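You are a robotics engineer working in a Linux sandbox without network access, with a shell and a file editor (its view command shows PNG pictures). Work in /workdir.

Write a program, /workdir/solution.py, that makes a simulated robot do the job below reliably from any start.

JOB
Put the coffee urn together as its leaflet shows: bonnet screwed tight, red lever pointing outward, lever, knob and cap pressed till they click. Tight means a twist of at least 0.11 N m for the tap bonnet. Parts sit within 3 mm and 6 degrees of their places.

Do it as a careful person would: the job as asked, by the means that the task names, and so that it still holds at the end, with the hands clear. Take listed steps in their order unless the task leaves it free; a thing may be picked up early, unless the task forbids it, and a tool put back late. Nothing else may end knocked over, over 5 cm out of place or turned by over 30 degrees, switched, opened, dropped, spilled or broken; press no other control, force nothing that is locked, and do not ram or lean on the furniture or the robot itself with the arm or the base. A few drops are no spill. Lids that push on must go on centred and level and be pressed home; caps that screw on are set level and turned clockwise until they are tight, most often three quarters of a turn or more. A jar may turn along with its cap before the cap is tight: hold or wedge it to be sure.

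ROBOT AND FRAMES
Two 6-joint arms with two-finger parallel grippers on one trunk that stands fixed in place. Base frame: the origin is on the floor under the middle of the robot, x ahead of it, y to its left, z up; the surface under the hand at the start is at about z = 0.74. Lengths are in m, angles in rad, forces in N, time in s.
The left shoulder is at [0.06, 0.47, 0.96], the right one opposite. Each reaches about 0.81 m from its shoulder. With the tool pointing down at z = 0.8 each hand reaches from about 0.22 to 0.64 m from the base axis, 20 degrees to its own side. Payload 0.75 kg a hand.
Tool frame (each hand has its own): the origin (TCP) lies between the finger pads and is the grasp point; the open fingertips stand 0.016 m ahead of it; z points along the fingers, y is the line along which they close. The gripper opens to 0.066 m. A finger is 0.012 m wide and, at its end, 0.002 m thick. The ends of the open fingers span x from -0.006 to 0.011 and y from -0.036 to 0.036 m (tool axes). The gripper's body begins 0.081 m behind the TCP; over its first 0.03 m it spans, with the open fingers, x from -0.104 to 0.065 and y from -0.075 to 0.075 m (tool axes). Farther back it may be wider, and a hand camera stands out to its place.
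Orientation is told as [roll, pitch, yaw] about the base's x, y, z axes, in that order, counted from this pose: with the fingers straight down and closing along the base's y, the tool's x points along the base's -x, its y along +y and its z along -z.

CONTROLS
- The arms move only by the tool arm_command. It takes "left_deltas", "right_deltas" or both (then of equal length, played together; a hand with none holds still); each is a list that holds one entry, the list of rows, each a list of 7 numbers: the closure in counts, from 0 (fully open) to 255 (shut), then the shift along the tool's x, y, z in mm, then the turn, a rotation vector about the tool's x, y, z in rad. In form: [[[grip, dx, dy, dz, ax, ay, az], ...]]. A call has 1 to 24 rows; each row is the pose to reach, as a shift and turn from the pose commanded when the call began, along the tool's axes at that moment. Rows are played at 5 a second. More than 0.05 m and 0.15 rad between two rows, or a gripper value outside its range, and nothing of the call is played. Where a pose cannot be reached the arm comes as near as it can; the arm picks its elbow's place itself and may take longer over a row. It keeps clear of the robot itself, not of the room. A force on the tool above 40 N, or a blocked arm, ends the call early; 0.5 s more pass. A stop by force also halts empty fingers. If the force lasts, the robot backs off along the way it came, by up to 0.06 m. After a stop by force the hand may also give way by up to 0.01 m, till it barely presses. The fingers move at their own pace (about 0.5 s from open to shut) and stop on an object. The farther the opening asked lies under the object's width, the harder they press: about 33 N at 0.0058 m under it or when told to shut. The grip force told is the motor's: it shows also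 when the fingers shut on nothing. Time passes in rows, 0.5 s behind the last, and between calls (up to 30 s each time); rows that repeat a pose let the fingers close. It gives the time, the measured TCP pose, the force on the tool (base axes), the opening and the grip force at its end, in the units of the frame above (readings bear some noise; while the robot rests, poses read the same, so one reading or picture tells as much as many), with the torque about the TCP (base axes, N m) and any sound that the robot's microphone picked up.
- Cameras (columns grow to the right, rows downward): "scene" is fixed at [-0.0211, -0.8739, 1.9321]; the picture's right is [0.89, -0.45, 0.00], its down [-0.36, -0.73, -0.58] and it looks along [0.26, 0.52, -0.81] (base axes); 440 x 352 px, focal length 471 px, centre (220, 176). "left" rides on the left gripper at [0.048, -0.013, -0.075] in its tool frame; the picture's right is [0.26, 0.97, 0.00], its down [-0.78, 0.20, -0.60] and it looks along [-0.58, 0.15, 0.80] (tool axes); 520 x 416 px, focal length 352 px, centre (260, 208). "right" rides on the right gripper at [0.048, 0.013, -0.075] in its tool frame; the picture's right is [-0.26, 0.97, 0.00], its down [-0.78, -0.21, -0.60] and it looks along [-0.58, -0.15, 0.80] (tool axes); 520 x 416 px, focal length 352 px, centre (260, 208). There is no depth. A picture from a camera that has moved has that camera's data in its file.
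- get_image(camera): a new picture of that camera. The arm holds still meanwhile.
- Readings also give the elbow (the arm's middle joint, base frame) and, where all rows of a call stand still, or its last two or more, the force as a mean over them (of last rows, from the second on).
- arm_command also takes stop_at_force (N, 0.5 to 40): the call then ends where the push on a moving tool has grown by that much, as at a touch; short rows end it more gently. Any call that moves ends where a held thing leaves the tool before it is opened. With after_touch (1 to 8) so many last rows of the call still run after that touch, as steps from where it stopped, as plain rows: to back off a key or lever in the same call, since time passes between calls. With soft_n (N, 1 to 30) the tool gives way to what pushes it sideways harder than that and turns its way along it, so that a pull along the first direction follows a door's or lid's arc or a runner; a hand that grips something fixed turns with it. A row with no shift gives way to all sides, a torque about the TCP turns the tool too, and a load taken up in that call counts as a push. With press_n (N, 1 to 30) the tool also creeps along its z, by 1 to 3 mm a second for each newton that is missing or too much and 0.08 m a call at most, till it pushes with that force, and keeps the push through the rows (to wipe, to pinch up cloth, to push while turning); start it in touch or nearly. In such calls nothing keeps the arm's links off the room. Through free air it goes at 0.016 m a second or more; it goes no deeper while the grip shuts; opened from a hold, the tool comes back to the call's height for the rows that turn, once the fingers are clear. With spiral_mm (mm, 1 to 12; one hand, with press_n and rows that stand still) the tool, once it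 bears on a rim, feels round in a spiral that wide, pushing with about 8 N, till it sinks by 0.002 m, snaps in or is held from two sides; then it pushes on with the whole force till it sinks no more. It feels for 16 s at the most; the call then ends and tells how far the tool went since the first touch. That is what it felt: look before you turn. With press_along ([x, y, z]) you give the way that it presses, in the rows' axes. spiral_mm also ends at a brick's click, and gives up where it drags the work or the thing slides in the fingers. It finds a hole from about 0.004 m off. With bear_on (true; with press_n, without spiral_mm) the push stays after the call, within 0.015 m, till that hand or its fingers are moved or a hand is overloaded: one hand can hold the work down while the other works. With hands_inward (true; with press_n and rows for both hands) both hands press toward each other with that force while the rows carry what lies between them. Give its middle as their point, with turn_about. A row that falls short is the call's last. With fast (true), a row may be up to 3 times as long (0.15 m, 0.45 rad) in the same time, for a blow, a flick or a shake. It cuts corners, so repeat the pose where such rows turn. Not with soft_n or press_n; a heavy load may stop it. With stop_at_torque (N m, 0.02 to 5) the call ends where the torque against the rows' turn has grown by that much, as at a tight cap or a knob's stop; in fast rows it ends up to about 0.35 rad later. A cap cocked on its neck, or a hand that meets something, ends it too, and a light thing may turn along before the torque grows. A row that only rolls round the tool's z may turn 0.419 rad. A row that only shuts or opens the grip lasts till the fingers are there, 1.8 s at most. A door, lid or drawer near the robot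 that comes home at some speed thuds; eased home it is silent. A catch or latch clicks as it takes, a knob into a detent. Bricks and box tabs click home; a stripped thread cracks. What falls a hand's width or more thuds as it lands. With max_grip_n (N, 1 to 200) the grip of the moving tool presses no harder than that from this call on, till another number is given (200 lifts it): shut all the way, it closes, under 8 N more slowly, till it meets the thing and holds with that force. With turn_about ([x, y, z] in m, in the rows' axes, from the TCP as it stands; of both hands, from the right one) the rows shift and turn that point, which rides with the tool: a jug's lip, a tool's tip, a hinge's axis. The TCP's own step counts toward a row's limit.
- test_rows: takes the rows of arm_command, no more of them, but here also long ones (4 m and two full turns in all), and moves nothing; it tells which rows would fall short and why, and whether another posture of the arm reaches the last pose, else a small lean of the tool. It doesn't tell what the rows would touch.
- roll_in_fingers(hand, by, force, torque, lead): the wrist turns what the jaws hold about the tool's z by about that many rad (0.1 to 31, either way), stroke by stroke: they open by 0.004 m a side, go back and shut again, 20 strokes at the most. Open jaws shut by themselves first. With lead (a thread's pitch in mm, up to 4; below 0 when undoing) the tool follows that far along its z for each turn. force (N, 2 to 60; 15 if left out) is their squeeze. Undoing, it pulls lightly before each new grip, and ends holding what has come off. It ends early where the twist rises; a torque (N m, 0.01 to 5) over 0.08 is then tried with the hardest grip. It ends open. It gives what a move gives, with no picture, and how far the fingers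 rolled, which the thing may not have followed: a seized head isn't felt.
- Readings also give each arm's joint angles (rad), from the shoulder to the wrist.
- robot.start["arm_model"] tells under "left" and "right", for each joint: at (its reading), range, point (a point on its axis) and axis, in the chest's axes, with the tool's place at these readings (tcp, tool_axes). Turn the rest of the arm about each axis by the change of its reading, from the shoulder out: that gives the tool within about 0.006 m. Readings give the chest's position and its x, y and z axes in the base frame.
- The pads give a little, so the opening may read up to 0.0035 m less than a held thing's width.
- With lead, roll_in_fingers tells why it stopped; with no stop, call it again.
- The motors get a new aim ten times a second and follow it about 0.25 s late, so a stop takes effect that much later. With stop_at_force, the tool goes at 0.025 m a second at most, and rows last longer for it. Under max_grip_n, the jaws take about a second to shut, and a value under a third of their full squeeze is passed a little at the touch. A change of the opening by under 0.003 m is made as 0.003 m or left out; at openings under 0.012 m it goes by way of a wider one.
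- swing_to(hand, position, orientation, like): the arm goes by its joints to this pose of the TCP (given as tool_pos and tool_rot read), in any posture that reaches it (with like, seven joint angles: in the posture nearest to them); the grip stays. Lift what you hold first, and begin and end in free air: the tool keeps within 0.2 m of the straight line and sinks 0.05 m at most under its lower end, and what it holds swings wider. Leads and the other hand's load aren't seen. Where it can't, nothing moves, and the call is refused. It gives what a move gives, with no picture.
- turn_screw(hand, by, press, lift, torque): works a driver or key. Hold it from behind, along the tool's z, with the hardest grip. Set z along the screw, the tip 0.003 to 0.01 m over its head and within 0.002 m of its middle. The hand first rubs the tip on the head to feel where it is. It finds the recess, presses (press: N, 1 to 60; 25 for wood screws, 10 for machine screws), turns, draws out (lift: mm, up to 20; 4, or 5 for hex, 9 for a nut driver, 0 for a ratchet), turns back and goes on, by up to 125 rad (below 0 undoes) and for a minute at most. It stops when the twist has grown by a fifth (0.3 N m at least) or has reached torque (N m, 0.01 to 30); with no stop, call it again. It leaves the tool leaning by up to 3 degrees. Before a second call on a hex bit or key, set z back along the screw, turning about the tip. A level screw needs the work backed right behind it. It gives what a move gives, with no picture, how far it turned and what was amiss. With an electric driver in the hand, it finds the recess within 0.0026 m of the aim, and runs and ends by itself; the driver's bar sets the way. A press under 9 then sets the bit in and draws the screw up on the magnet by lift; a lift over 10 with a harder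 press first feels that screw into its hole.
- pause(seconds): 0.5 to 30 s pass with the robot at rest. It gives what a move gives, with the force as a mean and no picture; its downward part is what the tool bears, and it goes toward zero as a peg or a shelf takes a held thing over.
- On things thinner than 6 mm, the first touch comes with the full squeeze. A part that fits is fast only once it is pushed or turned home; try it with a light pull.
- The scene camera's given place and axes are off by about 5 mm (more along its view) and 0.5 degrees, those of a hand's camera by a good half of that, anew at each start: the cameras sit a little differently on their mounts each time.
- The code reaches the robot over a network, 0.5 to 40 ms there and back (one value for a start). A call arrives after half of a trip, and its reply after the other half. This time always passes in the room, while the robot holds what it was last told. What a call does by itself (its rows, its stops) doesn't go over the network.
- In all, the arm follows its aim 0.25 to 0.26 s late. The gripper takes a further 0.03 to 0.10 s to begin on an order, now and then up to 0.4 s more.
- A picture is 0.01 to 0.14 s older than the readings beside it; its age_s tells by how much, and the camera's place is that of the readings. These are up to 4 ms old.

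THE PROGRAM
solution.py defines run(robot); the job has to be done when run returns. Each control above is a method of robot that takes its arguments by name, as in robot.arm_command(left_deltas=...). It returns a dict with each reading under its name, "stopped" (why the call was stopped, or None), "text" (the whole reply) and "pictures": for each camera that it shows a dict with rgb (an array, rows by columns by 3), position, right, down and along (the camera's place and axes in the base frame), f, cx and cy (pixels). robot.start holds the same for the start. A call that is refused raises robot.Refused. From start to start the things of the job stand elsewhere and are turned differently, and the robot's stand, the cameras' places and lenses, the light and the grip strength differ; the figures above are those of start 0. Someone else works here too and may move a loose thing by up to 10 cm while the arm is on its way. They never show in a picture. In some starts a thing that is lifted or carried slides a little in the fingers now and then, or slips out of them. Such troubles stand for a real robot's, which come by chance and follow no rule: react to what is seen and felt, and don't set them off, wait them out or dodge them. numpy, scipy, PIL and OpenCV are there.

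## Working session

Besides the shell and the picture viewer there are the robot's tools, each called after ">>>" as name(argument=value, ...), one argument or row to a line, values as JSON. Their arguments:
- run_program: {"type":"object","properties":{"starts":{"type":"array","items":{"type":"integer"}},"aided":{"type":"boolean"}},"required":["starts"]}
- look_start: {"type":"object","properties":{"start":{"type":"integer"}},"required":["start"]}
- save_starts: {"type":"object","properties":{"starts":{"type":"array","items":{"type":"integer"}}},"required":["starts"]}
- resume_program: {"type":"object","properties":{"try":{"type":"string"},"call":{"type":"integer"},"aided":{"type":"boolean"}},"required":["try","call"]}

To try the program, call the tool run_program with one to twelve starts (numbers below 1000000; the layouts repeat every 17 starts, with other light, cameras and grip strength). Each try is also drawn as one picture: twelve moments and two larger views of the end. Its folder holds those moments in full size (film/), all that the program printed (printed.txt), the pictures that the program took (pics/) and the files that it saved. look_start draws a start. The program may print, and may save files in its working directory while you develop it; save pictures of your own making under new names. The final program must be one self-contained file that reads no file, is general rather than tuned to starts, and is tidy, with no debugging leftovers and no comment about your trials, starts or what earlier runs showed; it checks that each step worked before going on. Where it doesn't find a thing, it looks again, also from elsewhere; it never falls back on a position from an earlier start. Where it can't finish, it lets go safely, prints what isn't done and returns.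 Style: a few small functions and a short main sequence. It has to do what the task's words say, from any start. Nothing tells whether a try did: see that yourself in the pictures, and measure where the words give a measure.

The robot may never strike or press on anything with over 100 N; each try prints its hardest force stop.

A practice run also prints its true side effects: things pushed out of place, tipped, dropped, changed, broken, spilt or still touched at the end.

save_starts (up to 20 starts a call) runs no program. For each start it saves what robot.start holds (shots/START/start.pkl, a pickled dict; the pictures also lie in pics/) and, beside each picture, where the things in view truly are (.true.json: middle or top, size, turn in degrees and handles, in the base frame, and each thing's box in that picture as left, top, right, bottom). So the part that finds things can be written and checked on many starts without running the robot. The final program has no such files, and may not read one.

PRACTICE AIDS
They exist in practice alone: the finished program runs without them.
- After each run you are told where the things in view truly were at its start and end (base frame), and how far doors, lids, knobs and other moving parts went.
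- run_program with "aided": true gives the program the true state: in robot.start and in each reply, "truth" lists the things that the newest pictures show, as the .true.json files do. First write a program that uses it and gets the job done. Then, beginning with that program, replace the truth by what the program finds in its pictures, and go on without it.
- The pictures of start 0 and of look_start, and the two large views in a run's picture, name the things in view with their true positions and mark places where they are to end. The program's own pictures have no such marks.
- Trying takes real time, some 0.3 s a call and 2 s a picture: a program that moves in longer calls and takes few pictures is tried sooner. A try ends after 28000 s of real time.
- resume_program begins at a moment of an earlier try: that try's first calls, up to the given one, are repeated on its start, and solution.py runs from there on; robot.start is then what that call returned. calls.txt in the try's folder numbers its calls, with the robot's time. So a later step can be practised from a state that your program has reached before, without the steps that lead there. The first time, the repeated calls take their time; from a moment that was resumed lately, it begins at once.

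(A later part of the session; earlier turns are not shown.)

```bash
cd /workdir; cat src/g_cell.py src/h_moves.py
```

```text
# ------------------------------------------------------------------- scene

PARKED = (0.27, 0.42, 1.08, -0.8, 0.5)
SURVEY = [(0.28, 0.20, 1.03, -0.3, -0.4), (0.50, 0.22, 1.03, 1.4, -0.4), (0.36, 0.25, 1.02, 0.9, 0.2), (0.43, 0.46, 1.01, 0.3, -0.4),
          (0.52, 0.39, 1.02, -1.1, -0.4), (0.25, 0.52, 1.02, -1.5, -0.4), (0.33, 0.28, 1.02, -0.9, 0.15)]
HALVES = {"right": ((0.18, -0.66), (0.72, 0.06)), "left": ((0.18, -0.06), (0.72, 0.66))}
LEFT_TRAY_PARTS = ("lid", "spreader", "knob")
TUBE_HOLDER = np.array([35, -85, 4]) * MM


def station(arm, x, y, z, heading=0.0, tilt=0.0):
    """A pose given for the left arm, mirrored for the right one."""
    return hand_pose((x, arm.side * y, z), arm.side * heading, tilt)


class Cell:
    """The two arms and what is known about the things on the table."""

    def __init__(self, robot):
        self.arms = [Arm(robot, "right"), Arm(robot, "left")]
        self.bodies = {}
        self.pieces = {piece: Pose() for piece in ("pot", "handles", "tap", "gauge")}
        self.surveys = 0
        self.job = None  # the part that is on its way to the urn or has not passed its check there yet
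        self.put_aside = None  # the part that was last put down for another try

    @property
    def urn(self):
        return self.bodies["urn"]

    @property
    def things(self):
        return list(self.bodies.values())

    def other(self, arm):
        return self.arms[arm is self.arms[0]]

    def obstacles(self, arm):
        return Obstacles([body for body in self.things if body is not arm.held])

    def travel(self, arm, goal, posture):
        """Takes the hand to its goal, in a posture like the one in which it is going to work."""
        other, end = self.other(arm), arm.joints(goal, posture)
        if not (arm.steadying or other.steadying):
            self.park(other)
            if norm((goal.p - self.urn.pose.p)[:2]) < 0.22 < norm((arm.pose.p - self.urn.pose.p)[:2]):
                self.go(arm, raised(arm, end, np.clip(1.02 - goal.p[2], 0.02, 0.1)))
                self.watch(other)
        self.go(arm, end)

    def go(self, arm, end):
        for q in way_to(arm, end, self.obstacles(arm)):
            arm.swing(q)

    def park(self, arm):
        goal = station(arm, *PARKED)
        if norm(arm.pose.p - goal.p) > 0.03:
            self.go(arm, arm.joints(goal))

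    def watch(self, arm):
        """Makes sure, with the parked hand's camera, that the urn still stands in its place."""
        arm.open()
        urn = self.urn.only(self.pieces)
        guesses = [(urn.pose, spread(sideways, 4 * MM, 0.01, 0.05), handicap) for sideways, handicap in ((6 * MM, 0), (40 * MM, 0.1))]
        refit_among(urn, [arm.look()], [], guesses)
        if norm(urn.pose.p - self.urn.pose.p) > 0.028:
            raise Trouble("the urn has been moved")

    def reachable(self, arm, pose, posture):
        q = arm.joints(pose, posture)
        return joint_room(q) > 0 and np.abs(q - posture).max() < 1.2 and self.obstacles(arm).room(arm, q, arm.width) > 1.5


def survey(arm, offset):
    """Looks over the arm's half of the table and calibrates the arm on the way. Returns the views and the tray."""
    views = []
    arm.open()
    for x, y, z, heading, tilt in SURVEY:
        arm.swing(arm.joints(station(arm, x, y, z, heading + offset, tilt)))
        views.append(arm.look())
    arm.swing(arm.joints(station(arm, *PARKED)))
    calibrate_mount(arm, views)
    calibrate_colour(arm, views)
    for view in views:
        view.place()
        view.mask_fingers()
    return views, Body(f"{arm.name} tray", calibrate_arm(arm, views))


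def find_part(name, searches, holder):
    """Looks where the part belongs first. Another place or a lying part has to match clearly better."""
    near, far = ("left", "right") if name in LEFT_TRAY_PARTS else ("right", "left")
    standing, fallen = ["standing"], ["lying", "inverted"]
    places = [(near, *HALVES[near], standing, 0), (near, *HALVES[near], fallen, 0.08),
              (far, *HALVES[far], standing, 0.08), (far, *HALVES[far], fallen, 0.1)]
    if name == "tube":
        places.insert(0, (near, holder - 0.003, holder + 0.003, standing, -0.2))
    best = 0.12, None
    for side, low, high, kinds, handicap in places:
        if best[0] < 0.4:
            score, body = searches[side].part(name, low, high, kinds)
            best = max(best, (score - handicap, body), key=lambda entry: entry[0])
    return best[1]


def find_things(cell, views, trays):
    """Finds the urn and the parts that are not yet on it."""
    everywhere = views["right"] + views["left"]
    score, urn = Search(everywhere, trays).urn(cell.pieces, (0.33, -0.25), (0.68, 0.25))
    if score < 0.2:
        raise Trouble("the urn is not in view")
    cell.bodies = {body.name: body for body in (*trays, urn)}
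    searches = {side: Search(views[side], trays, [urn]) for side in views}
    for name in MARKS:
        part = None if name in cell.pieces else find_part(name, searches, trays[0].pose.out(TUBE_HOLDER))
        if part:
            cell.bodies[name] = part
            for search in searches.values():
                search.explain(part)
    for part in cell.things[3:]:
        close = sorted(everywhere, key=lambda view: norm(view.camera.p - part.pose.p) + (not view.shows(view.pixels(part.pose.p))))
        locate(part, close[:3], cell.things, 2 * MM)


def locate(part, views, others, leeway):
    """Refits a loose part. Unless it looks clearly askew, it is taken to rest as it was thought to."""
    turn = 0.1 if part.name == "lever" or part.fallen else 0.01
    steady = spread(leeway, 0.5 * leeway, 0.1 if part.name == "lever" else 0.01, turn)
    refit_among(part, views, others, [(part.pose, steady, 0), (part.pose, spread(leeway, 0.7 * leeway, 0.1, turn), 0.05)])


def take_stock(cell):
    """Surveys the whole table, each time from somewhat other angles."""
    offset, views, trays = 0.25 * np.sin(2 * cell.surveys), {}, []
    cell.surveys += 1
    for arm in cell.arms:
        views[arm.name], tray = survey(arm, offset)
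        trays.append(tray)
    find_things(cell, views, trays)


# ------------------------------------------------------------------- moves

FAINT, PLAIN = 0.28, 0.42  # outlines that show this well may be, or surely are, the thing sought


def aside(cell, arm, hand, posture):
    """Hand poses to both sides of this one, as far as the arm can take them."""
    poses = []
    for sign in (1, -1):
        tries = [hand + sign * sideways * hand.R[:, 1] for sideways in (0.03, 0.02, 0.01)]
        poses.append(next((pose for pose in tries if cell.reachable(arm, pose, posture)), hand))
    return poses


def clarity(body, views, others):
    """How well the body shows, with allowance for the faint outline of glass."""
    return match(body, views, others) * {"knob": 1.6, "tube": 1.2}.get(body.name, 1)


def expect(body, views, others, least=FAINT):
    if clarity(body, views, others) < least:
        raise Trouble(f"the {body.name} is not where it was")


def vantage(cell, arms, point, distance):
    """The handiest arm and hand pose whose camera sees the point from this distance, between the fingertips."""
    obstacles, found = Obstacles(cell.things), []
    for arm, heading, tilt in itertools.product(arms, HEADINGS, (0, 0.3, 0.5)):
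        hand = hand_pose(point, heading, tilt) @ Pose(-arm.mount.out(distance * np.array([0, -0.15, 1])))
        sight = np.linspace((hand @ arm.mount).p, point, 12)[:-3]
        found.append((strain(arm, [hand], 0.066, obstacles) + tilt + 3 * (obstacles.distance(sight).min() < 0), arm, hand))
    cost, arm, hand = min(found, key=lambda entry: entry[0])
    if cost == np.inf:
        raise Trouble("no camera gets near enough")
    return arm, hand


def look_around(cell, arm, hand, posture):
    """Two views, from both sides of this pose."""
    arm.open()
    first, second = aside(cell, arm, hand, posture)
    cell.travel(arm, first, posture)
    view = arm.look()
    arm.glide(second)
    return [view, arm.look()]


def examine(cell, part):
    """Looks closely at a loose part to tell which way up it rests. Returns how well it shows."""
    top = SHAPES[part.name][0].top
    middle = part.pose.out(UP * top / 2)
    arm, hand = vantage(cell, cell.arms, middle, 0.15 + 0.8 * top)
    views = look_around(cell, arm, hand, arm.joints(hand))
    spot, doubt = ground(cell.things, middle, middle + 0.001, 1)[0], spread(5 * MM, 2.5 * MM, 0.06, 0.12)
    guesses = [(pose + spot, doubt, 0) for kind in ("standing", "lying", "inverted") for pose in attitudes(part.name, kind)]
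    refit_among(part, views, cell.things, [(part.pose, doubt, 0), *guesses], convincing=1)
    return clarity(part, views, cell.things)


def grip(arm, part, fit):
    arm.close(fit.squeeze)
    if not (0.6 if part.name in ("seal", "spring") else 0.85) * fit.width - 2 < arm.width / MM < fit.width + 3:
        arm.open(opening(fit))
        raise Trouble(f"the fingers missed the {part.name}")
    arm.held, arm.in_hand, arm.taken_from, arm.clicked = part, arm.pose.inv() @ part.pose, part.pose, False
    arm.in_hand.p[1] -= arm.in_hand.out(np.array([fit.offset, 0, fit.hold]) * MM)[1]


def release(arm, width):
    arm.held = None
    arm.open(width)
    arm.glide(stand_off(arm.pose))


def pick(cell, part, route):
    """Looks at the part from two places on the way down, grips it and lifts it."""
    arm, views = route.arm, []

    def look(leeway, least):
        views.append(arm.look())
        locate(part, views, cell.things, leeway)
        expect(part, views[-1:], cell.things, least)
        return part.pose @ route.grasp

    arm.open(opening(route.fit))
    above, posture = stand_off(part.pose @ route.grasp), arm.joints(part.pose @ route.grasp)
    cell.travel(arm, max(aside(cell, arm, above, posture), key=lambda pose: norm(pose.p - above.p)), posture)
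    hand = look(3 * MM, FAINT)
    arm.glide(stand_off(hand, 0.9), stand_off(hand, 0.3))
    arm.settle(look(1.5 * MM, 0.65 * FAINT), 0.0012)
    grip(arm, part, route.fit)
    arm.glide(arm.pose + 0.04 * UP)


def check_hold(arm, view, others=()):
    """Finds how the held part sits between the fingers, where it may have slid or swung."""
    part, tool = arm.held, arm.pose
    if part.name == "spring":  # its coils give no clear outline between the fingers
        return
    across, closing, along = tool.R.T
    swing = np.r_[np.cross(closing, part.pose.p - tool.out(FINGERTIP - [0, 0, 0.004])), closing]
    narrow = spread(0.4 * MM, MM, 0.005, 0.05) + scatter(0.015 * swing, np.r_[MM * closing, 0, 0, 0])
    wide = narrow + scatter(0.08 * swing, np.r_[3 * MM * across, 0, 0, 0], np.r_[3 * MM * along, 0, 0, 0])
    if part.name == "seal":
        part.pinch = closing @ part.pose.R * np.sqrt(max(0, 0.95 - arm.width / (FITS["seal"].width * MM)))
    refit_among(part, [view], others, [(part.pose, narrow, 0), (part.pose, wide, 0.05)])
    arm.in_hand, part.pinch = tool.inv() @ part.pose, np.zeros(3)


def scatter(*twists):
    return sum(np.outer(twist, twist) for twist in twists)


def lower(arm, goal, step=0.003):
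    """Lowers the hand toward its goal until something stops it."""
    heights = [arm.pose.p[2] - goal.p[2]]
    while heights[-1] > 0.001 and (len(heights) < 3 or heights[-3] - heights[-1] > 0.5 * step):
        arm.glide(goal + max(heights[-1] - step, 0) * UP)
        heights.append(arm.pose.p[2] - goal.p[2])


def push(arm, goal, force):
    """Bears down with this force at the fingertips, keeping the hand above its goal."""
    hand = goal + max(arm.pose.p[2] - goal.p[2] - 0.0015, 0) * UP
    q = arm.joints(hand, arm.q)
    aim = arm.order(q, arm.joints(hand + -0.003 * UP, q) - q, np.r_[force, np.cross(hand.R @ FINGERTIP, force)])
    arm.play([(arm.aim + aim) / 2, aim, aim])


def drive(arm, goal, most, brace=np.zeros(3)):
    """Pushes toward the goal, harder while nothing gives, until a click or the force `most`. Hard pushes lean along `brace`."""
    force, correction = 2.0, np.zeros(3)
    for _ in range(40):
        if arm.clicked or arm.reply["stopped"] or arm.pose.p[2] < goal.p[2] + 0.001 or norm((arm.pose.p - goal.p)[:2]) > 0.007:
            break
        before = arm.pose.p[2]
        push(arm, goal + correction, -force * UP + 0.45 * max(force - 8, 0) * brace)
        gained = (before - arm.pose.p[2]) / MM
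        if force >= most and gained < 0.7:
            break
        force = np.clip(force + max(3 - 1.5 * gained, -3), 0, most)
        correction = 0.7 * correction + 0.5 * (goal.p - arm.pose.p) * [1, 1, 0]
    arm.ease()


def set_down(cell, arm, rest):
    """Puts the held part on the table in this pose."""
    cell.travel(arm, (rest + 0.04 * UP) @ arm.in_hand.inv(), arm.joints(rest @ arm.in_hand.inv()))
    check_hold(arm, arm.look())
    arm.settle((rest + 0.006 * UP) @ arm.in_hand.inv())
    lower(arm, (rest + -0.004 * UP) @ arm.in_hand.inv())
    arm.ease()
    arm.held.pose = rest + (arm.held.pose.p - rest.p) * [1, 1, 0]
    release(arm, arm.width + 0.017)


def set_aside(cell, arm):
    """Puts the held part on the handiest free spot, the same way up as it was taken."""
    part, obstacles = arm.held, cell.obstacles(arm)
    arm.glide(arm.pose_at(raised(arm, arm.q, max(0.02, TABLE + FITS[part.name].arrive * MM - part.pose.p[2]))))

    def cost(rest):
        hand = rest @ arm.in_hand.inv() + 0.003 * UP
        return strain(arm, [hand, *lifting(hand)], arm.width + 0.017, obstacles)

    poses = [resting(part.name, rot_z(yaw) @ arm.taken_from.R) for yaw in HEADINGS]
    rests = [pose + spot for spot in itertools.islice(free_spots(part, cell.urn, cell.things), 12) for pose in poses]
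    if not rests or cost(min(rests, key=cost)) == np.inf:
        raise Trouble(f"there is no place for the {part.name}")
    set_down(cell, arm, min(rests, key=cost))
    cell.job, cell.put_aside = None, part


def scout(cell, arm, hand, posture, guides, parts=()):
    """Measures the urn and some of its pieces from a little behind this pose of the hand. Returns these pieces, the rest and the views."""
    urn = cell.urn
    arm.open()
    hand = next((pose for pose in (stand_off(hand, share) for share in (1, 1.4, 1.9, 2.5, 0)) if cell.reachable(arm, pose, posture)), None)
    if hand is None:
        raise Trouble(f"the {arm.name} arm cannot look at the urn")
    views = look_around(cell, arm, hand, posture)
    urn.covariance = spread(4.5 * MM, 2.5 * MM, 0.003, 0.015)
    refit(urn, views, parts)
    expect(urn, views, parts)
    site, rest = urn.only(guides), urn.only(set(urn.pieces) - set(guides))
    site.covariance = spread(2.5 * MM, 2 * MM, 0.0005, 0.0005)
    refit(site, views, [rest, *parts])
    return site, rest, views


def fingertips_on(cell, arm, point):
    """The handiest pose for bearing down on a point with the fingertips, if there is one."""
    obstacles = cell.obstacles(arm)

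    def cost(hand):
        stretched = np.exp((JOINT_LOW[2] - arm.joints(hand)[2]) / 0.3)
        return strain(arm, [hand + 0.004 * UP, stand_off(hand)], 0.016, obstacles) + 2 * (hand.lean - np.pi)**2 + 5 * stretched

    hands = [hand_pose(point, heading, tilt) @ Pose((-0.007, 0, -0.016)) for heading in HEADINGS for tilt in np.arange(0.15, 1, 0.15)]
    hand = min(hands, key=cost)
    return hand if cost(hand) < np.inf else None


@contextlib.contextmanager
def steadied(cell, arm):
    """Keeps the urn from tipping: this hand bears on the handle opposite the gauge. Gives the force that the gauge can then take."""
    urn, before = cell.urn, cell.urn.pose
    hand = fingertips_on(cell, arm, before.out(HANDLE))
    if hand is None:
        yield 19
        return
    arm.steadying = True
    try:
        scout(cell, arm, hand, arm.joints(hand), ("pot",))
        hand = urn.pose @ before.inv() @ hand
        arm.open(0.016)
        arm.glide(hand + 0.008 * UP)
        lower(arm, hand + -0.008 * UP)
        for force in (5, 10):
            push(arm, hand + -0.008 * UP, -force * UP)
        yield 30
    finally:
        urn.pose, arm.steadying = before, False
        arm.ease()
        arm.glide(arm.pose + 0.01 * UP, stand_off(arm.pose))
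        cell.park(arm)
```

```bash
cd /workdir; cat src/i_steps.py src/j_main.py
```

```text
# ------------------------------------------------------------------- steps

class Job:
    """A part on its way to its place, which is measured by the arm that takes it there."""

    def __init__(self, cell, part, route):
        self.cell, self.part, self.route = cell, part, route
        self.name, self.arm, self.fit = part.name, route.arm, FITS[part.name]
        self.engaged, self.fastened, self.twists = False, False, []
        self.site = self.rest = self.posture = None

    def measure(self, part_is_there):
        """Looks at the part's place from both sides. Returns the views."""
        fit, self.site = self.fit, self.cell.urn
        self.posture = self.arm.joints(self.place(fit.seat + fit.drop) @ self.route.grasp)
        top = max(frame.p[2] + solid.top for _, solid, frame in self.site.only(fit.guides).solids(SHAPES))
        height, parts = (top - TABLE) / MM - fit.hold, []
        if part_is_there:
            self.part.pose = self.place(fit.seat)
            height, parts = max(height, fit.seat), [self.part]
        hand, posture = self.place(height) @ self.route.grasp, self.posture
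        if part_is_there and self.name == "lid":  # from close by, the lid would hide the whole pot
            hand = vantage(self.cell, [self.arm], self.place(200).p, 0.22)[1]
            posture = self.arm.joints(hand)
        self.site, self.rest, views = scout(self.cell, self.arm, hand, posture, fit.guides, parts)
        return views

    def place(self, height):
        return self.site.pose @ self.fit.at(height) @ Pose(R=rot_z(self.route.turn))

    def hand(self, height):
        return self.place(height) @ self.arm.in_hand.inv()

    @property
    def height(self):
        return self.site.pose.into(self.part.pose.p)[2] / MM

    @property
    def deepest(self):
        return self.hand(self.fit.seat + self.fit.drop - 4)

    @property
    def brace(self):
        """A push on the tap leans toward the pot, so that the urn stays on its feet."""
        return -self.site.pose.R[:, 0] * (self.fit.site == TAP)

    @property
    def error(self):
        """The part's largest error as a share of what the leaflet allows."""
        error = self.place(self.fit.seat).inv() @ self.part.pose
        return max(norm(error.p) / 0.003, max(error.lean, abs(error.yaw) * self.fit.keyed) / np.radians(6))

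    def glance(self, view):
        self.site.covariance = spread(1.2 * MM, 0.8 * MM, 0.0005, 0.0005)
        refit(self.site, [view], [self.rest, self.part])


def bring(job):
    """Carries the part over its place and makes sure that the hand can go on from there."""
    arm, others = job.arm, [job.site, job.rest]
    job.cell.travel(arm, job.hand(job.fit.arrive), job.posture)
    check_hold(arm, arm.look(), others)
    q = arm.joints(job.hand(job.fit.seat + job.fit.drop), arm.q)
    if joint_room(q) < -0.05 or Obstacles(others).room(arm, q, arm.width) < 0.3:
        raise Trouble(f"the {job.name} has shifted in the fingers")


def engage(job):
    """Lowers the part into its place. Where it catches, the hand looks again, then tries around that place."""
    arm, fit, measured = job.arm, job.fit, job.site.pose
    for attempt in range(8):
        arm.settle(job.hand(fit.entry + 6))
        if attempt < 2 and job.name != "pump":  # the pump does not stand out against the inside of the pot
            view = arm.look()
            check_hold(arm, view, [job.site, job.rest])
            if fit.site != POT or job.name == "knob":
                job.glance(view)
            measured = job.site.pose
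        elif attempt:
            job.site.pose = measured + fit.search * MM * rot_z(attempt * np.pi / 3)[:, 0]
        arm.settle(job.hand(fit.entry + 3))
        lower(arm, job.deepest)
        job.engaged = job.height < fit.entry + (3 if job.name == "seal" else -3)
        if job.engaged:
            return
    raise Trouble(f"the {job.name} does not go in")


def set_on_thread(job):
    """Makes sure that the bonnet rests level on its thread, and not on the plunger's collar just above it."""
    arm, thread = job.arm, job.fit.seat + job.fit.drop
    for _ in range(7):
        if job.height < thread + 3.5 and job.part.pose.lean < 0.08:
            return
        arm.settle(job.hand(thread + 10))
        check_hold(arm, arm.look(), [job.site, job.rest])
        arm.settle(job.hand(thread + 7))
        lower(arm, job.deepest)
    raise Trouble("the bonnet does not get down to its thread")


def stroke(job, hand, start, end, press):
    """Turns the hand about the part's axis. Returns the twist against it, from the motors' torque and the wrist's lag."""
    arm, q, aims = job.arm, job.arm.q, []
    for angle in np.linspace(start, end, 9)[1:]:
        before, q = q, arm.joints(hand.turned(angle, job.place(0).p), q)
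        aims.append(arm.order(q, q - before, np.r_[-press * UP, 0, 0, 0]))
    arm.play(aims + aims[-1:] * 3)
    arm.check()
    lag = wrap(arm.pose.yaw - hand.yaw - end)
    return (arm.reply[f"{arm.name}_wrist_torque"][2] + JOINT_STIFFNESS[5] * lag) / 2


def follow(job, height):
    """Looks how far the bonnet has come down and where the urn has crept meanwhile. Returns whether the bonnet stands straight."""
    part, urn = job.part, job.cell.urn
    part.pose, part.covariance = job.place(height), spread(2 * MM, MM, 0.003, 0.003)
    if refit(part, [job.arm.look()], [job.site, job.rest]) < 0.36:
        return False
    creep = (part.pose.p - job.place(job.height).p) * [1, 1, 0]
    sideways = creep @ urn.pose.R[:, 1]
    for body in (job.site, job.rest, urn):
        body.pose = body.pose.turned(0.7 * sideways / (TAP[0] * MM), job.place(0).p) + creep
    return True


def screw(job):
    """Turns the bonnet clockwise, stroke by stroke, until it is down and twice takes well over the twist that was asked."""
    set_on_thread(job)
    arm, fit, start, height, blocked = job.arm, job.fit, 0.0, job.height, []
    hand = job.hand(height)
    for _ in range(36):
        job.twists.append(stroke(job, hand, start, -SCREW_STROKE, 5 if height > fit.seat + 4 else 1))
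        fingers_slid = arm.width / MM < fit.width - 2
        blocked.append(fingers_slid or job.twists[-1] > np.median(job.twists[:20]) + 1.4 * TIGHT)
        job.fastened = height < fit.seat + 2.5 and sum(blocked[-5:]) >= 2
        arm.ease()
        if job.fastened:
            return
        arm.held, start = None, SCREW_STROKE
        arm.open(opening(fit))
        stroke(job, hand, -SCREW_STROKE, start, 0)
        if not follow(job, height):
            return
        height = max(fit.seat, (height + job.height) / 2)
        hand = job.place(height) @ job.route.grasp
        arm.settle(hand.turned(start, job.place(0).p), 0.0012)
        grip(arm, job.part, fit)


def push_home(job):
    arm, cell = job.arm, job.cell
    if job.name == "seal":
        with steadied(cell, cell.other(arm)) as most:
            arm.close(30)
            drive(arm, job.deepest, min(most, job.fit.press))
    elif not job.fastened and job.name != "spring":
        drive(arm, job.deepest, job.fit.press, job.brace)
    job.fastened |= arm.clicked
    if arm.width > 0.003 and (job.fit.site == GAUGE or job.fit.keyed):
        arm.settle(job.hand(job.height), 0.0012)


def secure(job):
    """Brings an engaged part home and lets go of it."""
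    try:
        (screw if job.name == "bonnet" else push_home)(job)
    finally:
        release(job.arm, opening(job.fit))


def tamp(job):
    """Presses on the part's top with the fingertips until it clicks."""
    arm, cell = job.arm, job.cell
    hand = fingertips_on(cell, arm, job.part.pose.out(UP * SHAPES[job.name][0].top))
    if hand is None:
        raise Trouble(f"the {job.name} cannot be pressed")
    cell.travel(arm, stand_off(hand), arm.joints(hand))
    before = job.site.pose.p
    job.glance(arm.look())
    hand, arm.clicked = hand + (job.site.pose.p - before), False
    arm.open(0.004)
    arm.settle(hand + 0.005 * UP)
    with steadied(cell, cell.other(arm)) if job.fit.site == GAUGE else contextlib.nullcontext(30) as most:
        lower(arm, hand + -0.008 * UP)
        drive(arm, hand + -0.008 * UP, most, job.brace)
        job.fastened = arm.clicked
        arm.glide(arm.pose + 0.01 * UP, stand_off(hand))


def find_on_urn(job):
    """Measures the part where it was left, be it home, high or askew. Returns whether it is there at all."""
    part, fit = job.part, job.fit
    job.cell.bodies[job.name] = part
    views = job.measure(part_is_there=True)
    seat, askew = job.place(fit.seat), spread(1.5 * MM, 3 * MM, 0.06, 0.15)
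    cocked = [(fit.seat + 2, 0.2), (fit.entry - 4, 0.2), (fit.entry - 4, 0.45)]
    guesses = [(seat, spread(0.5 * MM, 1.5 * MM, 0.01, 0.08), 0)]
    guesses += [(job.place(height), askew, 0.05) for height in np.arange(fit.seat + 3, fit.entry + 4, 8)]
    guesses += [(job.place(height) @ Pose(R=rot(lean * rot_z(heading)[:, 0])), askew, 0.1) for height, lean in cocked for heading in HEADINGS[::4]]
    refit_among(part, views, [job.site, job.rest], guesses)
    return clarity(part, views, [job.site, job.rest]) > FAINT


def grip_again(job):
    """Takes hold of a part that does not sit right, and sets it in anew unless it is stuck in its place."""
    arm, part, width = job.arm, job.part, opening(job.fit)
    hand = part.pose @ job.route.grasp
    if strain(arm, [hand], width, job.cell.obstacles(arm)) == np.inf:
        hand = Pose(hand.out(FINGERTIP), (job.place(0) @ job.route.grasp).R) @ Pose(-FINGERTIP)
    entered = job.height < job.fit.entry - 1
    stuck = job.fastened or entered and (job.name == "bonnet" or job.name == "seal" and part.pose.lean < 0.12)
    arm.open(width)
    job.cell.travel(arm, stand_off(hand), job.posture)
    arm.settle(hand, 0.0012)
    grip(arm, part, job.fit)
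    if not stuck:
        engage(job)


def fetch(cell, part):
    """Takes a loose part to its place, by way of a spot on the table where it needs another grip."""
    cell.bodies[part.name], cell.job = part, None
    for _ in range(6):
        route, fallen = plan(cell.arms, part, cell.urn, cell.things), part.fallen
        if not route.spot:
            break
        pick(cell, part, route)
        set_down(cell, route.arm, route.spot @ Pose(R=rot_z(route.turn)))
        if fallen and examine(cell, part) < FAINT:
            raise Trouble(f"the {part.name} has rolled away")
    else:
        raise Trouble(f"the {part.name} cannot be brought into a good grip")
    job = Job(cell, part, route)
    job.measure(part_is_there=False)
    pick(cell, part, route)
    cell.job = job
    bring(job)
    engage(job)


def find_again(cell, name):
    """After a mishap: the part where it lies loose, or None when it is on the urn."""
    best, parts, job = (FAINT, None), (cell.put_aside, cell.bodies.get(name)), cell.job
    if job and job.engaged and find_on_urn(job):
        return None
    cell.put_aside = None
    for part in parts:
        if part and part.name == name and best[0] < PLAIN:
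            cell.bodies[name] = part
            best = max(best, (examine(cell, part), part), key=lambda entry: entry[0])
    if best[0] < PLAIN and job and not job.engaged and find_on_urn(job):
        return None
    if best[1] is None:
        raise Trouble(f"the {name} was not found")
    return best[1]


def fit_part(cell, name, again):
    part = find_again(cell, name) if again or name not in cell.bodies else cell.bodies[name]
    if part:
        fetch(cell, part)
        secure(cell.job)
    job = cell.job
    for allowed in (0.85, 1, 1, 1):
        if not find_on_urn(job):
            raise Trouble(f"the {name} is not on the urn")
        loose = name in (*CLICKING, "bonnet") and not job.fastened
        if job.error < allowed and not loose:
            cell.pieces[name], cell.job = job.fit.at(job.fit.seat), None
            del cell.bodies[name]
            return
        if loose and name in CLICKING and job.error < 1.7:
            tamp(job)
        else:
            grip_again(job)
            secure(job)
    raise Trouble(f"the {name} does not sit right")


# -------------------------------------------------------------------- main

def clear_hands(cell):
    """Puts down what is still held and takes both arms out of the way."""
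    for arm in cell.arms:
        arm.ease()
        if arm.held:
            set_aside(cell, arm)
        elif arm.pose.p[2] < TABLE + 0.25:
            arm.glide(stand_off(arm.pose))
    for arm in cell.arms:
        cell.park(arm)


def let_go(arm):
    """The last resort for a part that cannot be put aside: the hand lowers it where it is."""
    with contextlib.suppress(Trouble, arm.robot.Refused):
        lower(arm, arm.pose + (TABLE - arm.held.pose.p[2]) * UP)
    if arm.held:
        release(arm, arm.width + 0.017)


def run(robot):
    cell, todo, troubles = Cell(robot), list(FITS), 0
    stocked = False
    while todo and troubles < 8:
        try:
            if not stocked:
                clear_hands(cell)
                take_stock(cell)
                stocked = True
            fit_part(cell, todo[0], again=troubles > 0)
            todo.pop(0)
            troubles = 0
        except (Trouble, robot.Refused) as trouble:
            print(f"{todo[0]}: {trouble}")
            stocked, troubles = False, troubles + 1
    try:
        clear_hands(cell)
    except (Trouble, robot.Refused) as trouble:
        print(trouble)
        for arm in cell.arms:
            if arm.held:
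                let_go(arm)
    print(f"Not done: {', '.join(todo)}." if todo else "The urn is assembled.")
```

```bash
cd /workdir; cat dev/hooks.py dev/tr.py dev/drops.py dev/mock.py dev/t29.py dev/t30.py dev/sub.py; cat dev/off.py
```

```text
# ===== dev hooks
import pickle, time, copy
LOG = dict(views=[], fits=[], moves=[], notes=[])
TRUTH = {}
NAMES={'coffee urn':'urn','tap plunger':'plunger','tap spring':'spring','tap bonnet':'bonnet','tap lever':'lever','gauge seal':'seal','gauge tube':'tube','gauge cap':'cap','pump tube':'pump','grounds basket':'basket','water spreader':'spreader','urn lid':'lid','sight knob':'knob'}
np.set_printoptions(precision=1, suppress=True, linewidth=200, floatmode='fixed')
def true_pose(t):
    n=t['name'];R=rot_z(np.radians(t['yaw']-90));p=np.r_[t['centre'][:2],t['foot_top_z'][0]]
    if n=='coffee urn': p=p+R@[-.027,-.026,0]
    if n=='tap lever': p=p+R@[-.0165,0,0]
    return Pose(p,R)
def plain(b): return dict(name=b.name, pose=(b.pose.p.copy(), b.pose.R.copy()), pieces={k:(v.p.copy(), v.R.copy()) for k,v in b.pieces.items()}, cov=b.covariance.copy())
def _look(self):
    r = self.robot.get_image(camera=self.name); pic = r['pictures'][self.name]
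    v = View(self, pic); v.index = len(LOG['views'])
    for t in r.get('truth') or []:
        if t['name'] in NAMES: TRUTH[NAMES[t['name']]] = dict(t, view=v.index)
    LOG['views'].append(dict(arm=self.name, q=self.q, width=self.width, f=pic['f'], cx=pic['cx'], cy=pic['cy'], t=self.reply['t'], truth=r.get('truth'),
        jpg=cv2.imencode('.png', pic['rgb'])[1]))
    return v
Arm.look = _look
_refit = refit
VERBOSE = True; SURVEYED = [0]
def refit(body, views, others=()):
    before = plain(body); p0 = body.pose; view = views[-1]
    q = _refit(body, views, others)
    import sys
    f = sys._getframe(1); tag = f.f_code.co_name
    if tag == 'refit_among': tag = sys._getframe(2).f_code.co_name + '*'
    LOG['fits'].append(dict(view=view.index, views=[v.index for v in views], tag=tag, before=before, after=plain(body), quality=q, others=[plain(o) for o in others if o is not body]))
    if VERBOSE and view.index >= SURVEYED[0]: print(f"  fit{len(LOG['fits'])-1} v{view.index} {tag} {'+'.join(list(body.pieces)[:2])} q{q:.2f} d", p0.twist_to(body.pose)*[1e3,1e3,1e3,57.3,57.3,57.3])
    return q
_play = Arm.play
def play(self, aims, **options):
    q0 = self.q; _play(self, aims, **options); r = self.reply; n = self.name
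    extra = [l for l in r['text'].split('\n') if not l.startswith(('t:', 'left_', 'right_', 'chest', 'left joints allow', 'right joints allow')) and l.strip()]
    LOG['moves'].append(dict(arm=n, q0=q0, aims=np.array(aims), q=self.q, trim=self.trim.copy(), F=r[n+'_contact_force'], T=r[n+'_wrist_torque'], t=r['t'], w=self.width, g=r[n+'_grasp_force'], extra=extra, held=self.held and self.held.name))
    extra = [l for l in extra if 'picture' not in l.lower() and not l.startswith(('truth', 'stops so far'))]
    if extra or r['stopped']: print('  TEXT', r['t'], r['stopped'], [e[:150] for e in extra[:3]])
Arm.play = play
def dump(cell):
    LOG['cal'] = {a.name: dict(zero=a.zero, shift=a.shift, mount=(a.mount.p, a.mount.R), table_colour=a.table_colour) for a in cell.arms}
    pickle.dump(LOG, open('log.pkl', 'wb'))
def force(arm): return np.array(arm.reply[arm.name+'_contact_force'])
_print, _trace = print, open('trace.txt', 'w')
def print(*a, file=None, **k): _print(*a, file=_trace, flush=True, **k)
import traceback, os
def now(cell=None): return f"t{CELL[0].arms[0].reply['t']:.0f}/{CELL[0].arms[1].reply['t']:.0f} {time.strftime('%X')}"
CELL = []
def rel(name):
    t, u = TRUTH.get(name), TRUTH.get('urn')
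    if not t or not u: return ''
    up = true_pose(u); f = FITS[name]; c = up.into(np.array(t['centre'])) * 1000 - np.r_[f.site, f.seat + SHAPES[name][0].top * 500]
    if name == 'lever': c[0] -= 16
    return f"TRUE v{t['view']} d{c} tilt {t['tilt']} yaw {wrap(np.radians(t['yaw'] - u['yaw'])) * 57.3:.0f} urn {(up.p * 1000).round()[:2]} {u['yaw']} {u['tilt']}"
def wrapped(name, after=None, before=None):
    inner = globals()[name]
    def outer(*a, **k):
        if before: before(*a, **k)
        r = inner(*a, **k)
        if after: after(r, *a, **k)
        return r
    globals()[name] = outer
def lat(job): return (job.part.pose.p - job.place(job.height).p)[:2] * 1000
def tilt_of(g): return round(np.degrees(np.arctan2(-g.R[2,0], -g.R[2,2])))
def _stock(r, cell):
    SURVEYED[0] = 0; out = []
    for n, b in cell.bodies.items():
        if n in TRUTH:
            c = b.pose.out(UP * SHAPES[n][0].top / 2 + [.016 * (n == 'lever'), 0, 0]) if n != 'urn' else b.pose.p
            e = norm((c - (TRUTH[n]['centre'] if n != 'urn' else true_pose(TRUTH[n]).p))[:2]) * 1e3
            if e > 8 or b.fallen != (TRUTH[n]['tilt'] > 50): out.append(f"{n} off {e:.0f} fallen {b.fallen} {TRUTH[n]}")
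    print('STOCK', now(), 'missing', [n for n in FITS if n not in cell.bodies and n not in cell.pieces], out)
wrapped('take_stock', _stock, lambda cell: SURVEYED.__setitem__(0, 1e9))
wrapped('clear_hands', None, lambda cell: CELL or CELL.append(cell))
wrapped('fit_part', lambda r, cell, n, again: dump(cell), lambda cell, n, again: print('==', n, now()))
wrapped('plan', lambda r, *a: print(f' route {r.arm.name} c{r.cost:.1f} tilt {tilt_of(r.grasp)}', r.spot and (r.spot.p * 1000).round()))
wrapped('grip', lambda r, arm, part, fit: print(f" grip w{arm.width * 1000:.1f} g{arm.reply[arm.name + '_grasp_force']}"))
wrapped('clarity', lambda r, b, v, o: print(f"  expect {b.name} v{v[-1].index} {r:.2f}"))
wrapped('engage', lambda r, job: print(f' engaged h{job.height:.1f} lat', lat(job)))
wrapped('lower', lambda r, arm, goal: print(f' lowered {arm.name[0]} left', (arm.pose.p - goal.p) * 1000, 'F', force(arm)))
wrapped('push', lambda r, arm, goal, F: print(f'  push {arm.name[0]} {-F[2]:.0f} left', (arm.pose.p - goal.p) * 1000, 'F', force(arm), f'w{arm.width * 1000:.1f}'))
wrapped('screw', lambda r, job: print(f' screwed h{job.height:.1f}', np.round(np.array(job.twists) * 100).astype(int), job.fastened))
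wrapped('follow', lambda r, job, h: print(f'  follow {r} h{job.height:.1f} at', job.place(0).p[:2] * 1000, rel('bonnet')[:40]))
wrapped('set_on_thread', lambda r, job: print(f' on thread h{job.height:.1f}'))
wrapped('tamp', None, lambda job: print(' TAMP'))
wrapped('grip_again', None, lambda job: print(' AGAIN'))
def _insp(r, job):
    e = job.place(job.fit.seat).inv() @ job.part.pose; d = rot_z(job.route.turn) @ e.p * 1000
    print(f' INSPECT {job.name} {r} {job.error:.2f} d{d} lean {np.degrees(e.lean):.1f} yaw {np.degrees(e.yaw):.0f} fast {job.fastened}', rel(job.name))
wrapped('find_on_urn', _insp)
_look2 = Arm.look; SEEN = {}
def look(self):
    v = _look2(self)
    for n, t in TRUTH.items():
        if t['view'] == v.index:
            c = np.array(t['centre']); held = any(a.held and a.held.name == n for a in CELL[0].arms)
            if n in SEEN and not held and not SEEN[n][1] and norm(c - SEEN[n][0]) > 0.005: print('  MOVED', n, f'v{SEEN[n][2]}->v{v.index}', ((c - SEEN[n][0]) * 1000).round(), 'to', (c * 1000).round(), 'tilt', t['tilt'])
            SEEN[n] = c, held, v.index
    return v
Arm.look = look
def _hold(r, arm, view, others=()):
    t = TRUTH.get(arm.held.name)
    if t and t['view'] == view.index:
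        c = arm.held.pose.out(UP * SHAPES[arm.held.name][0].top / 2 + [.016 * (arm.held.name == 'lever'), 0, 0])
        print('  hold err', (c - t['centre']) * 1000, f"lean {np.degrees(arm.held.pose.lean):.0f}/{t['tilt']} w{arm.width * 1000:.1f}")
wrapped('check_hold', _hold)
def _exam(r, cell, part):
    t = TRUTH.get(part.name, {}); c = part.pose.out(UP * SHAPES[part.name][0].top / 2 + [.016 * (part.name == 'lever'), 0, 0])
    print(f" EXAM {part.name} v{len(LOG['views']) - 1} q{r:.2f} lean {np.degrees(part.pose.lean):.0f}/{t.get('tilt')} at", (c * 1000).round(), 'err', ((c - t.get('centre', 0)) * 1000).round(), f"tv{t.get('view')}")
wrapped('examine', _exam)
_jump = Arm.jump
def jump(self, aim):
    q = self.q; _jump(self, aim)
    if np.abs(aim - q).max() > .1 or self.aim is not aim: print('  jump', self.name[0], self.aim is aim, q * 57.3, aim * 57.3, self.reply['stopped'])
Arm.jump = jump
_run = run
def run(robot):
    try: _run(robot)
    except Exception: traceback.print_exc(file=_trace); traceback.print_exc()
    print('END', now()); dump(CELL[0])
    _print(' | '.join(l.strip() for l in open('trace.txt') if not l.startswith((' ', '==', 'STOCK')))[-400:])


# ===== dev: drop parts on purpose, then recover them to a state with a direct route
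WHICH = []
def run(robot):
    try:
        cell = Cell(robot); CELL.append(cell); take_stock(cell)
        seed = int(abs(robot.start['right_tool_pos'][0]) * 1e5); rng = np.random.default_rng(seed)
        names = [['cap', 'bonnet', 'plunger', 'lever'], ['lever', 'knob', 'spring', 'cap'], ['bonnet', 'lever', 'pump', 'knob'], ['knob', 'cap', 'tube', 'bonnet']][int(np.argmin(np.abs(np.array(WHICH) - robot.start['right_tool_pos'][0])))]
        for name in names:
            print('==', name, now())
            try:
                part = cell.bodies[name]; route = plan(cell.arms, part, cell.urn, cell.things); arm = route.arm
                pick(cell, part, route)
                spot = next(free_spots(part, cell.urn, cell.things))
                for _ in range(200):
                    hand = hand_pose(spot + [0.02, 0, 0.06 + SHAPES[name][0].top], rng.uniform(-3, 3), rng.uniform(-.9, .9))
                    if (hand @ arm.in_hand).lean > 0.9 and strain(arm, [hand], .066, cell.obstacles(arm)) < 2: break
                cell.travel(arm, hand, arm.joints(hand)); release(arm, 0.066)
            except Trouble as e: print('drop failed', e)
            for attempt in range(3):
                try:
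                    clear_hands(cell); take_stock(cell); 0
                    part = find_again(cell, name); cell.bodies[name] = part
                    for _ in range(4):
                        route, fallen = plan(cell.arms, part, cell.urn, cell.things), part.fallen
                        if not fallen: break
                        pick(cell, part, route)
                        if not route.spot: set_aside(cell, route.arm); break
                        set_down(cell, route.arm, route.spot @ Pose(R=rot_z(route.turn)))
                        if examine(cell, part) < 0.28: raise Trouble('rolled away')
                    break
                except (Trouble, robot.Refused) as e: print(name, e)
            dump(cell)
    except Exception: traceback.print_exc(file=_trace); traceback.print_exc()
    print('END', now()); dump(CELL[0])
from off import *
load('abcdefghij')
def found(s):
    cell=Cell.__new__(Cell);cell.pieces={p:Pose() for p in("pot","handles","tap","gauge")}
    cell.bodies={n:Body(n,Pose(*v),cell.pieces if n=='urn' else None) for n,v in pickle.load(open(f'/tmp/found{s}.pkl','rb')).items()}
    return cell,0,0
class V: pass
class M(Arm):
    def __init__(s,name):
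        s.name=name;s.side=1 if name=='left' else -1;s.zero=np.zeros(6);s.shift=np.zeros(3);s.held=s.in_hand=None;s.mount=nominal_mount(s.side);s.trim=np.zeros(6);s.clicked=s.steadying=False;s.grip=0;s.width=.066
        s.q=s.aim=s.joints(station(s,*PARKED));s.reply={'stopped':None,name+'_wrist_torque':[0,0,0]};s.n=0
    def order(s,q,travel=0,wrench=np.zeros(6)): return q if not wrench.any() else s.joints(s.pose_at(q)+-0.0002*UP,q)
    def go(s,q):
        if joint_room(q)<-.1: OUT.append(f'JR{joint_room(q):.2f}@{sys._getframe(3).f_code.co_name}')
        if np.abs(q-s.q).max()>.5 and sys._getframe(1).f_code.co_name=='play': OUT.append(f'JUMP@{sys._getframe(3).f_code.co_name}')
        s.q=s.aim=q
        if s.held: s.held.pose=s.pose@s.in_hand
    def play(s,aims,**k):
        s.n+=1
        for a in aims: s.go(a)
        if s.grip<255: s.width=.066*(1-s.grip/255)
        g=Obstacles([b for b in CELL.things if b is not s.held and b.name!=NOW[0]]).gaps(s,s.q,s.width,reaching_in=True)[0].min()
        if g<0 and sys._getframe(2).f_code.co_name not in ('steadied','lower','push','drive') and sys._getframe(1).f_code.co_name!='push': OUT.append(f'HIT{g*1e3:.0f}@{sys._getframe(2).f_code.co_name}')
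    def swing(s,q): s.n+=1;s.go(q)
    def close(s,f): s.grip=255;s.width=s.width-.016
    def look(s): LOOKS[0]+=1;v=V();v.tool=s.pose;return v
def refit(*a): return .5
def match(*a): return .5
def refit_among(*a,**k): pass
_stroke=stroke
def stroke(job,h,a,b,p): return _stroke(job,h,a,b,p)*0+.3*(len(job.twists)>5)
def follow(job,h): job.part.pose=job.place(h-2);return True
_tamp=tamp
def tamp(job): _tamp(job);job.fastened=True
def lower(arm,goal): arm.glide(goal+.004*UP)
def drive(arm,goal,most,brace=0): push(arm,goal,-most*UP);arm.ease()
_way=way_to
def way_to(arm,goal,o):
    w=_way(arm,goal,o);WAYS.append(len(w));return w
_plan=plan
def plan(*a):
    r=_plan(*a);OUT.append(f"{NOW[0][:3]}:{r.arm.name[0]}{np.degrees(np.arctan2(-r.grasp.R[2,0],-r.grasp.R[2,2])):.0f}"+'*'*bool(r.spot)+(f'({r.cost:.1f})' if r.cost>3 else ''));return r
_ft=fingertips_on
def fingertips_on(cell,arm,p):
    h=_ft(cell,arm,p);OUT.append(f"[{arm.name[0]}{180-np.degrees(h.lean):.0f} e{arm.joints(h)[2]:.1f}]" if h else '[none]');return h
for s in map(int,sys.argv[1:]):
    CELL,_,_=found(s);CELL.job=CELL.put_aside=None;CELL.arms=[M('right'),M('left')];OUT=[];NOW=[0];LOOKS=[0];WAYS=[];t0=time.time()
    for n in FITS:
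        NOW[0]=n
        try: fit_part(CELL,n,False)
        except Trouble as e:
            OUT.append(f'!!{e}');CELL.job=None;CELL.bodies.pop(n);CELL.pieces[n]=FITS[n].at(FITS[n].seat)
            for a in CELL.arms: a.held=None;a.q=a.joints(station(a,*PARKED))
    clear_hands(CELL)
    print(s%17,' '.join(o for i,o in enumerate(OUT) if o!=OUT[i-1]),LOOKS,[a.n for a in CELL.arms],f'{time.time()-t0:.0f}s',flush=True)
# flip planning for the inverted lever of 023_start83
from rl import *
np.set_printoptions(precision=1,suppress=True,linewidth=200,floatmode='fixed')
r=Run('023_start83');f=[f for f in r.L['fits'] if f['view']==111][-1]
part=r.body(f['after']);others=[r.body(o) for o in f['others']];urn=[o for o in others if o.name=='urn'][0];arms=[r.arm('right'),r.arm('left')]
part.pose=resting('lever',rot_z(part.pose.yaw)@rot_y(0)@attitudes('lever','inverted',[np.pi])[0].R)+[.3,-.055,TABLE]
moving=handling(part);print(moving,part.pose.lean)
def show(T,tag):
    for a in T: print(tag,a.name,{int(round(np.degrees(TILTS[i]))):round(T[a][i].min(),1) for i in range(len(TILTS)) if T[a][i].min()<np.inf})
show(strain_tables(arms,moving,part.pose,[*others,part]),'take')
for spot in list(free_spots(part,urn,others+[part]))[:2]:
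  print(spot)
  for pose in attitudes('lever','lying',HEADINGS[::6]):
    p=pose+spot;show(strain_tables(arms[:1],moving,p,[*others,Body('lever',p)]),f'lying z{(p.p[2]-TABLE)*1000:.1f} {p.R[:,0]} {p.R[:,2]}')
# replay the picks' two looks with a further, wider guess
from rl import *
np.set_printoptions(precision=1,suppress=True,linewidth=200,floatmode='fixed')
def locate2(part, views, others, leeway):
    turn = 0.1 if part.name == "lever" or part.fallen else 0.01
    lean = 0.1 if part.name == "lever" else 0.01
    refit_among(part, views, others, [(part.pose, spread(leeway, 0.5 * leeway, lean, turn), 0), (part.pose, spread(leeway, 0.7 * leeway, 0.1, turn), 0.05),
        (part.pose, spread(2.5*leeway, 2 * leeway, lean, turn), 0.05)])
n=0
for d in sorted(glob.glob('/workdir/runs/02[23]*')):
    r=Run(d.split('/')[-1]);F=r.L['fits'];first={}
    for i,f in enumerate(F):
        if f['tag']=='locate*' and len(f['views'])<=2: first.setdefault(tuple(f['views']),i)
    for vs,i in first.items():
        if len(vs)!=2 or vs[:1] not in first: continue
        j=first[vs[:1]];others=[r.body(o) for o in F[j]['others']];V=[r.view(k) for k in vs];res=[]
        old=max(F[k]['quality'] for k in range(i,min(i+2,len(F))) if F[k]['views']==list(vs));n+=1
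        if old>.55: continue
        for loc in (locate,locate2):
            b=r.body(F[j]['before']);loc(b,V[:1],others,3*MM);q1=match(b,V[:1],others);loc(b,V,others,1.5*MM);res.append((b.pose,q1,match(b,V,others)))
        dd=(res[1][0].p-res[0][0].p)*1000
        if norm(dd)>.7: print(d[-11:],b.name,vs,'old %.2f %.2f new %.2f %.2f'%(res[0][1:]+res[1][1:]),dd,flush=True)
    r.cache.clear()
print(n)
def sub(p,*pairs):
    p='/workdir/'+p;s=open(p).read()
    for a,b in pairs:
        assert a in s,(p,a)
        s=s.replace(a,b)
    open(p,'w').write(s)
from data import *; from sheet import *
import glob,time
def load(*parts):
    g=sys._getframe(1).f_globals
    for f in sorted(glob.glob('/workdir/src/*.py')):
        if f.split('/')[-1][0] in parts[0]: exec(compile(open(f).read(),f,'exec'),g)
load('abc')
class FakeArm:
    def __init__(s,name):
        s.name=name;s.side=1 if name=='left' else -1;s.zero=np.zeros(6);s.shift=np.zeros(3);s.mount=nominal_mount(s.side)
    def take(s,r):
        n=s.name;s.read=Pose(r[n+'_tool_pos'],Rotation.from_euler('xyz',r[n+'_tool_rot']).as_matrix()@FINGERS_DOWN);s.q=inverse(s.side,s.read,np.delete(r[n+'_joint angles'],2));s.width=r[n+'_gripper_width']
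    def pose_at(s,q): return forward(s.side,q+s.zero)+s.shift
def views_of(L,arm):
    V=[]
    for l in L:
        if l['arm']==arm.name: arm.take(l['r']);V.append(View(arm,l['pic']))
    return V
def dots(im,uv,col=(255,255,0),scale=1,rad=0):
    for u,v in uv:
        if abs(u)<5000 and abs(v)<5000: cv2.circle(im,(int(round((u+.5)*scale-.5)),int(round((v+.5)*scale-.5))),rad,col,-1)

def calibrated(L,n):
    a=FakeArm(n);V=views_of(L,a);calibrate_mount(a,V);calibrate_colour(a,V)
    for v in V: v.place();v.mask_fingers()
    return a,V,calibrate_arm(a,V)
def cached(s):
    import os
    L=survey(s);fn=f'/tmp/cal{s}.pkl';out={}
    if not os.path.exists(fn):
        d={}
        for n in('right','left'):
            a,V,t=calibrated(L,n);d[n]=(a.zero,a.shift,a.mount.p,a.mount.R,a.table_colour,t.p,t.R)
        pickle.dump(d,open(fn,'wb'))
    for n,d in pickle.load(open(fn,'rb')).items():
        a=FakeArm(n);a.zero,a.shift,a.mount,a.table_colour=d[0],d[1],Pose(d[2],d[3]),d[4];out[n]=(a,views_of(L,a),Pose(d[5],d[6]))
    return out,truth(L)
NAMES={'coffee urn':'urn','tap plunger':'plunger','tap spring':'spring','tap bonnet':'bonnet','tap lever':'lever','gauge seal':'seal','gauge tube':'tube','gauge cap':'cap','pump tube':'pump','grounds basket':'basket','water spreader':'spreader','urn lid':'lid','sight knob':'knob','parts tray':'right tray','parts tray L':'left tray'}
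def true_pose(t):
    n=t['name'];R=rot_z(np.radians(t['yaw']-90));p=np.r_[t['centre'][:2],t['foot_top_z'][0]]
    if n=='coffee urn': p=p+R@[-.027,-.026,0]
    if n=='tap lever': p=p+R@[-.0165,0,0]
    if n=='parts tray': R=rot_z(np.radians(t['yaw']+90))
    return Pose(p,R)
def overlay(v,bodies,others=(),centre=None,half=None,size=400,g=.7):
    if centre is None: M=np.array([[-1.,0,519],[0,-1,415]]);wh=(520,416);k=1
    else:
        c=v.pixels(centre);k=size/2/(v.f*half/v.camera.into(centre)[2]);M=np.array([[-k,0,size/2+c[0]*k],[0,-k,size/2+c[1]*k]]);wh=(size,size)
    im=cv2.warpAffine(gam(v.rgb,g),M,wh,flags=cv2.INTER_CUBIC)
    for b in bodies:
        uv=v.pixels(b.edges(v,[o for o in others if o is not b],3.5)[0]);dots(im,uv[v.shows(uv)]@M[:,:2].T+M[:,2],rad=1)
    return im
```

```bash
cd /workdir; grep -v "  fit" runs/023_start76/trace.txt | cut -c1-220 | sed -n 1,200p | grep -n -A45 "== lever" | head -120
```

```text
124:== lever t889/517 04:35:48
125- route right c2.5 tilt 40 None
126-  expect urn v98 0.57
127-  jump r True [ 70.8  41.7  61.8 -40.9  67.3  86.7] [ 63.4  -3.9 141.9 111.1 -29.0 -68.6] None
128-  expect lever v99 0.63
129-  expect lever v100 0.57
130- grip w17.0 g28.6
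131-  jump r False [ 53.7  13.0 143.3  69.3 -22.2 -32.2] [ 69.3  54.5  20.6 -37.5  87.7  68.4] None
132-  hold err [-2.5 -0.4 -0.2] lean 0/3 w17.0
133-  hold err [-2.8  0.6  0.0] lean 1/2 w17.0
134- lowered r left [1.1 0.2 4.4] F [ -3.5 -10.6  -0.5]
135- engaged h99.5 lat [1.2 0.2]
136-  push r 2 left [1.3 0.1 3.9] F [ 1.3  2.5 10.0] w17.0
137-  push r 4 left [1.9 0.1 3.8] F [ 0.4 -1.2 14.8] w17.0
138-  push r 7 left [-2.0  1.0  0.2] F [ 1.4  1.3 14.2] w17.0
139-  expect urn v105 0.63
140-  expect lever v105 0.55
141- INSPECT lever True 0.33 d[ 0.0 -0.3  1.0] lean 0.4 yaw -1 fast False TRUE v105 d[-0.7 -1.4  0.1] tilt 6 yaw -2 urn [527.0  34.0] -103.0 0
142- TAMP
143- lowered r left [1.3 1.1 8.2] F [1.8 2.6 1.1]
144-  push r 2 left [1.4 1.0 7.9] F [-0.6 -0.3  7.7] w4.8
145-  push r 5 left [1.6 0.7 7.6] F [ 5.1  7.4 12.0] w4.8
146-  push r 7 left [ 1.5 -0.5  7.0] F [ 1.2  1.8 12.5] w4.8
147-  push r 9 left [ 1.5 -1.3  6.8] F [ 1.6  6.5 16.1] w4.8
148-  push r 12 left [ 1.6 -2.0  6.5] F [ 0.3  5.4 18.2] w4.8
149-  push r 14 left [ 1.4 -3.1  6.7] F [-6.4 -0.1 19.5] w5.3
150-  push r 18 left [ 2.5 -4.5  6.6] F [-3.8  5.2 22.0] w5.8
151-  push r 21 left [ 4.0 -6.1  6.8] F [-7.8  4.1 23.0] w6.2
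152-  push r 24 left [ 5.3 -7.1  6.8] F [-6.6 10.8 29.5] w6.7
153-  push r 27 left [ 6.3 -8.2  6.8] F [-9.6  8.0 30.7] w7.0
154-  push r 30 left [  8.6 -11.5   6.4] F [-12.8   6.7  34.0] w7.0
155-  expect urn v108 0.62
156-  expect lever v108 0.50
157- INSPECT lever True 0.54 d[ 0.2 -0.0 -1.0] lean 0.2 yaw 3 fast False TRUE v108 d[ 0.6  2.0 -1.9] tilt 7 yaw 7 urn [528.0  34.0] -103.0 0
158- TAMP
159- lowered r left [2.2 0.8 9.0] F [1.4 0.4 2.2]
160-  push r 2 left [1.7 0.3 8.9] F [-1.2 -1.0  6.8] w3.6
161-  push r 5 left [2.4 0.1 8.8] F [ 0.7 -0.1 11.2] w3.6
162-  push r 8 left [ 2.9 -0.1  8.8] F [ 4.9  6.2 14.1] w3.6
163-  push r 11 left [ 2.5 -1.3  8.6] F [-0.3  4.6 15.6] w3.6
164-  push r 13 left [ 1.9 -2.3  8.4] F [-2.5  1.7 18.4] w3.6
165-  push r 16 left [ 2.0 -3.4  8.5] F [-1.4  7.5 20.5] w4.3
166-  push r 19 left [ 2.6 -5.1  8.5] F [-8.9  1.7 24.2] w4.8
167-  push r 22 left [ 4.4 -7.2  9.3] F [-8.8  3.7 27.4] w5.0
168-  TEXT 1025.9 stopped in row 3 (right hand): the force on the tool passed its limit at 81 N (the readings are from after the stop); the commanded pose is now the measured one ['stopped in row 3 (right hand): the force on
169-  push r 26 left [ 27.7 -42.2 -31.3] F [-0.6 -1.4  0.6] w3.6
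```

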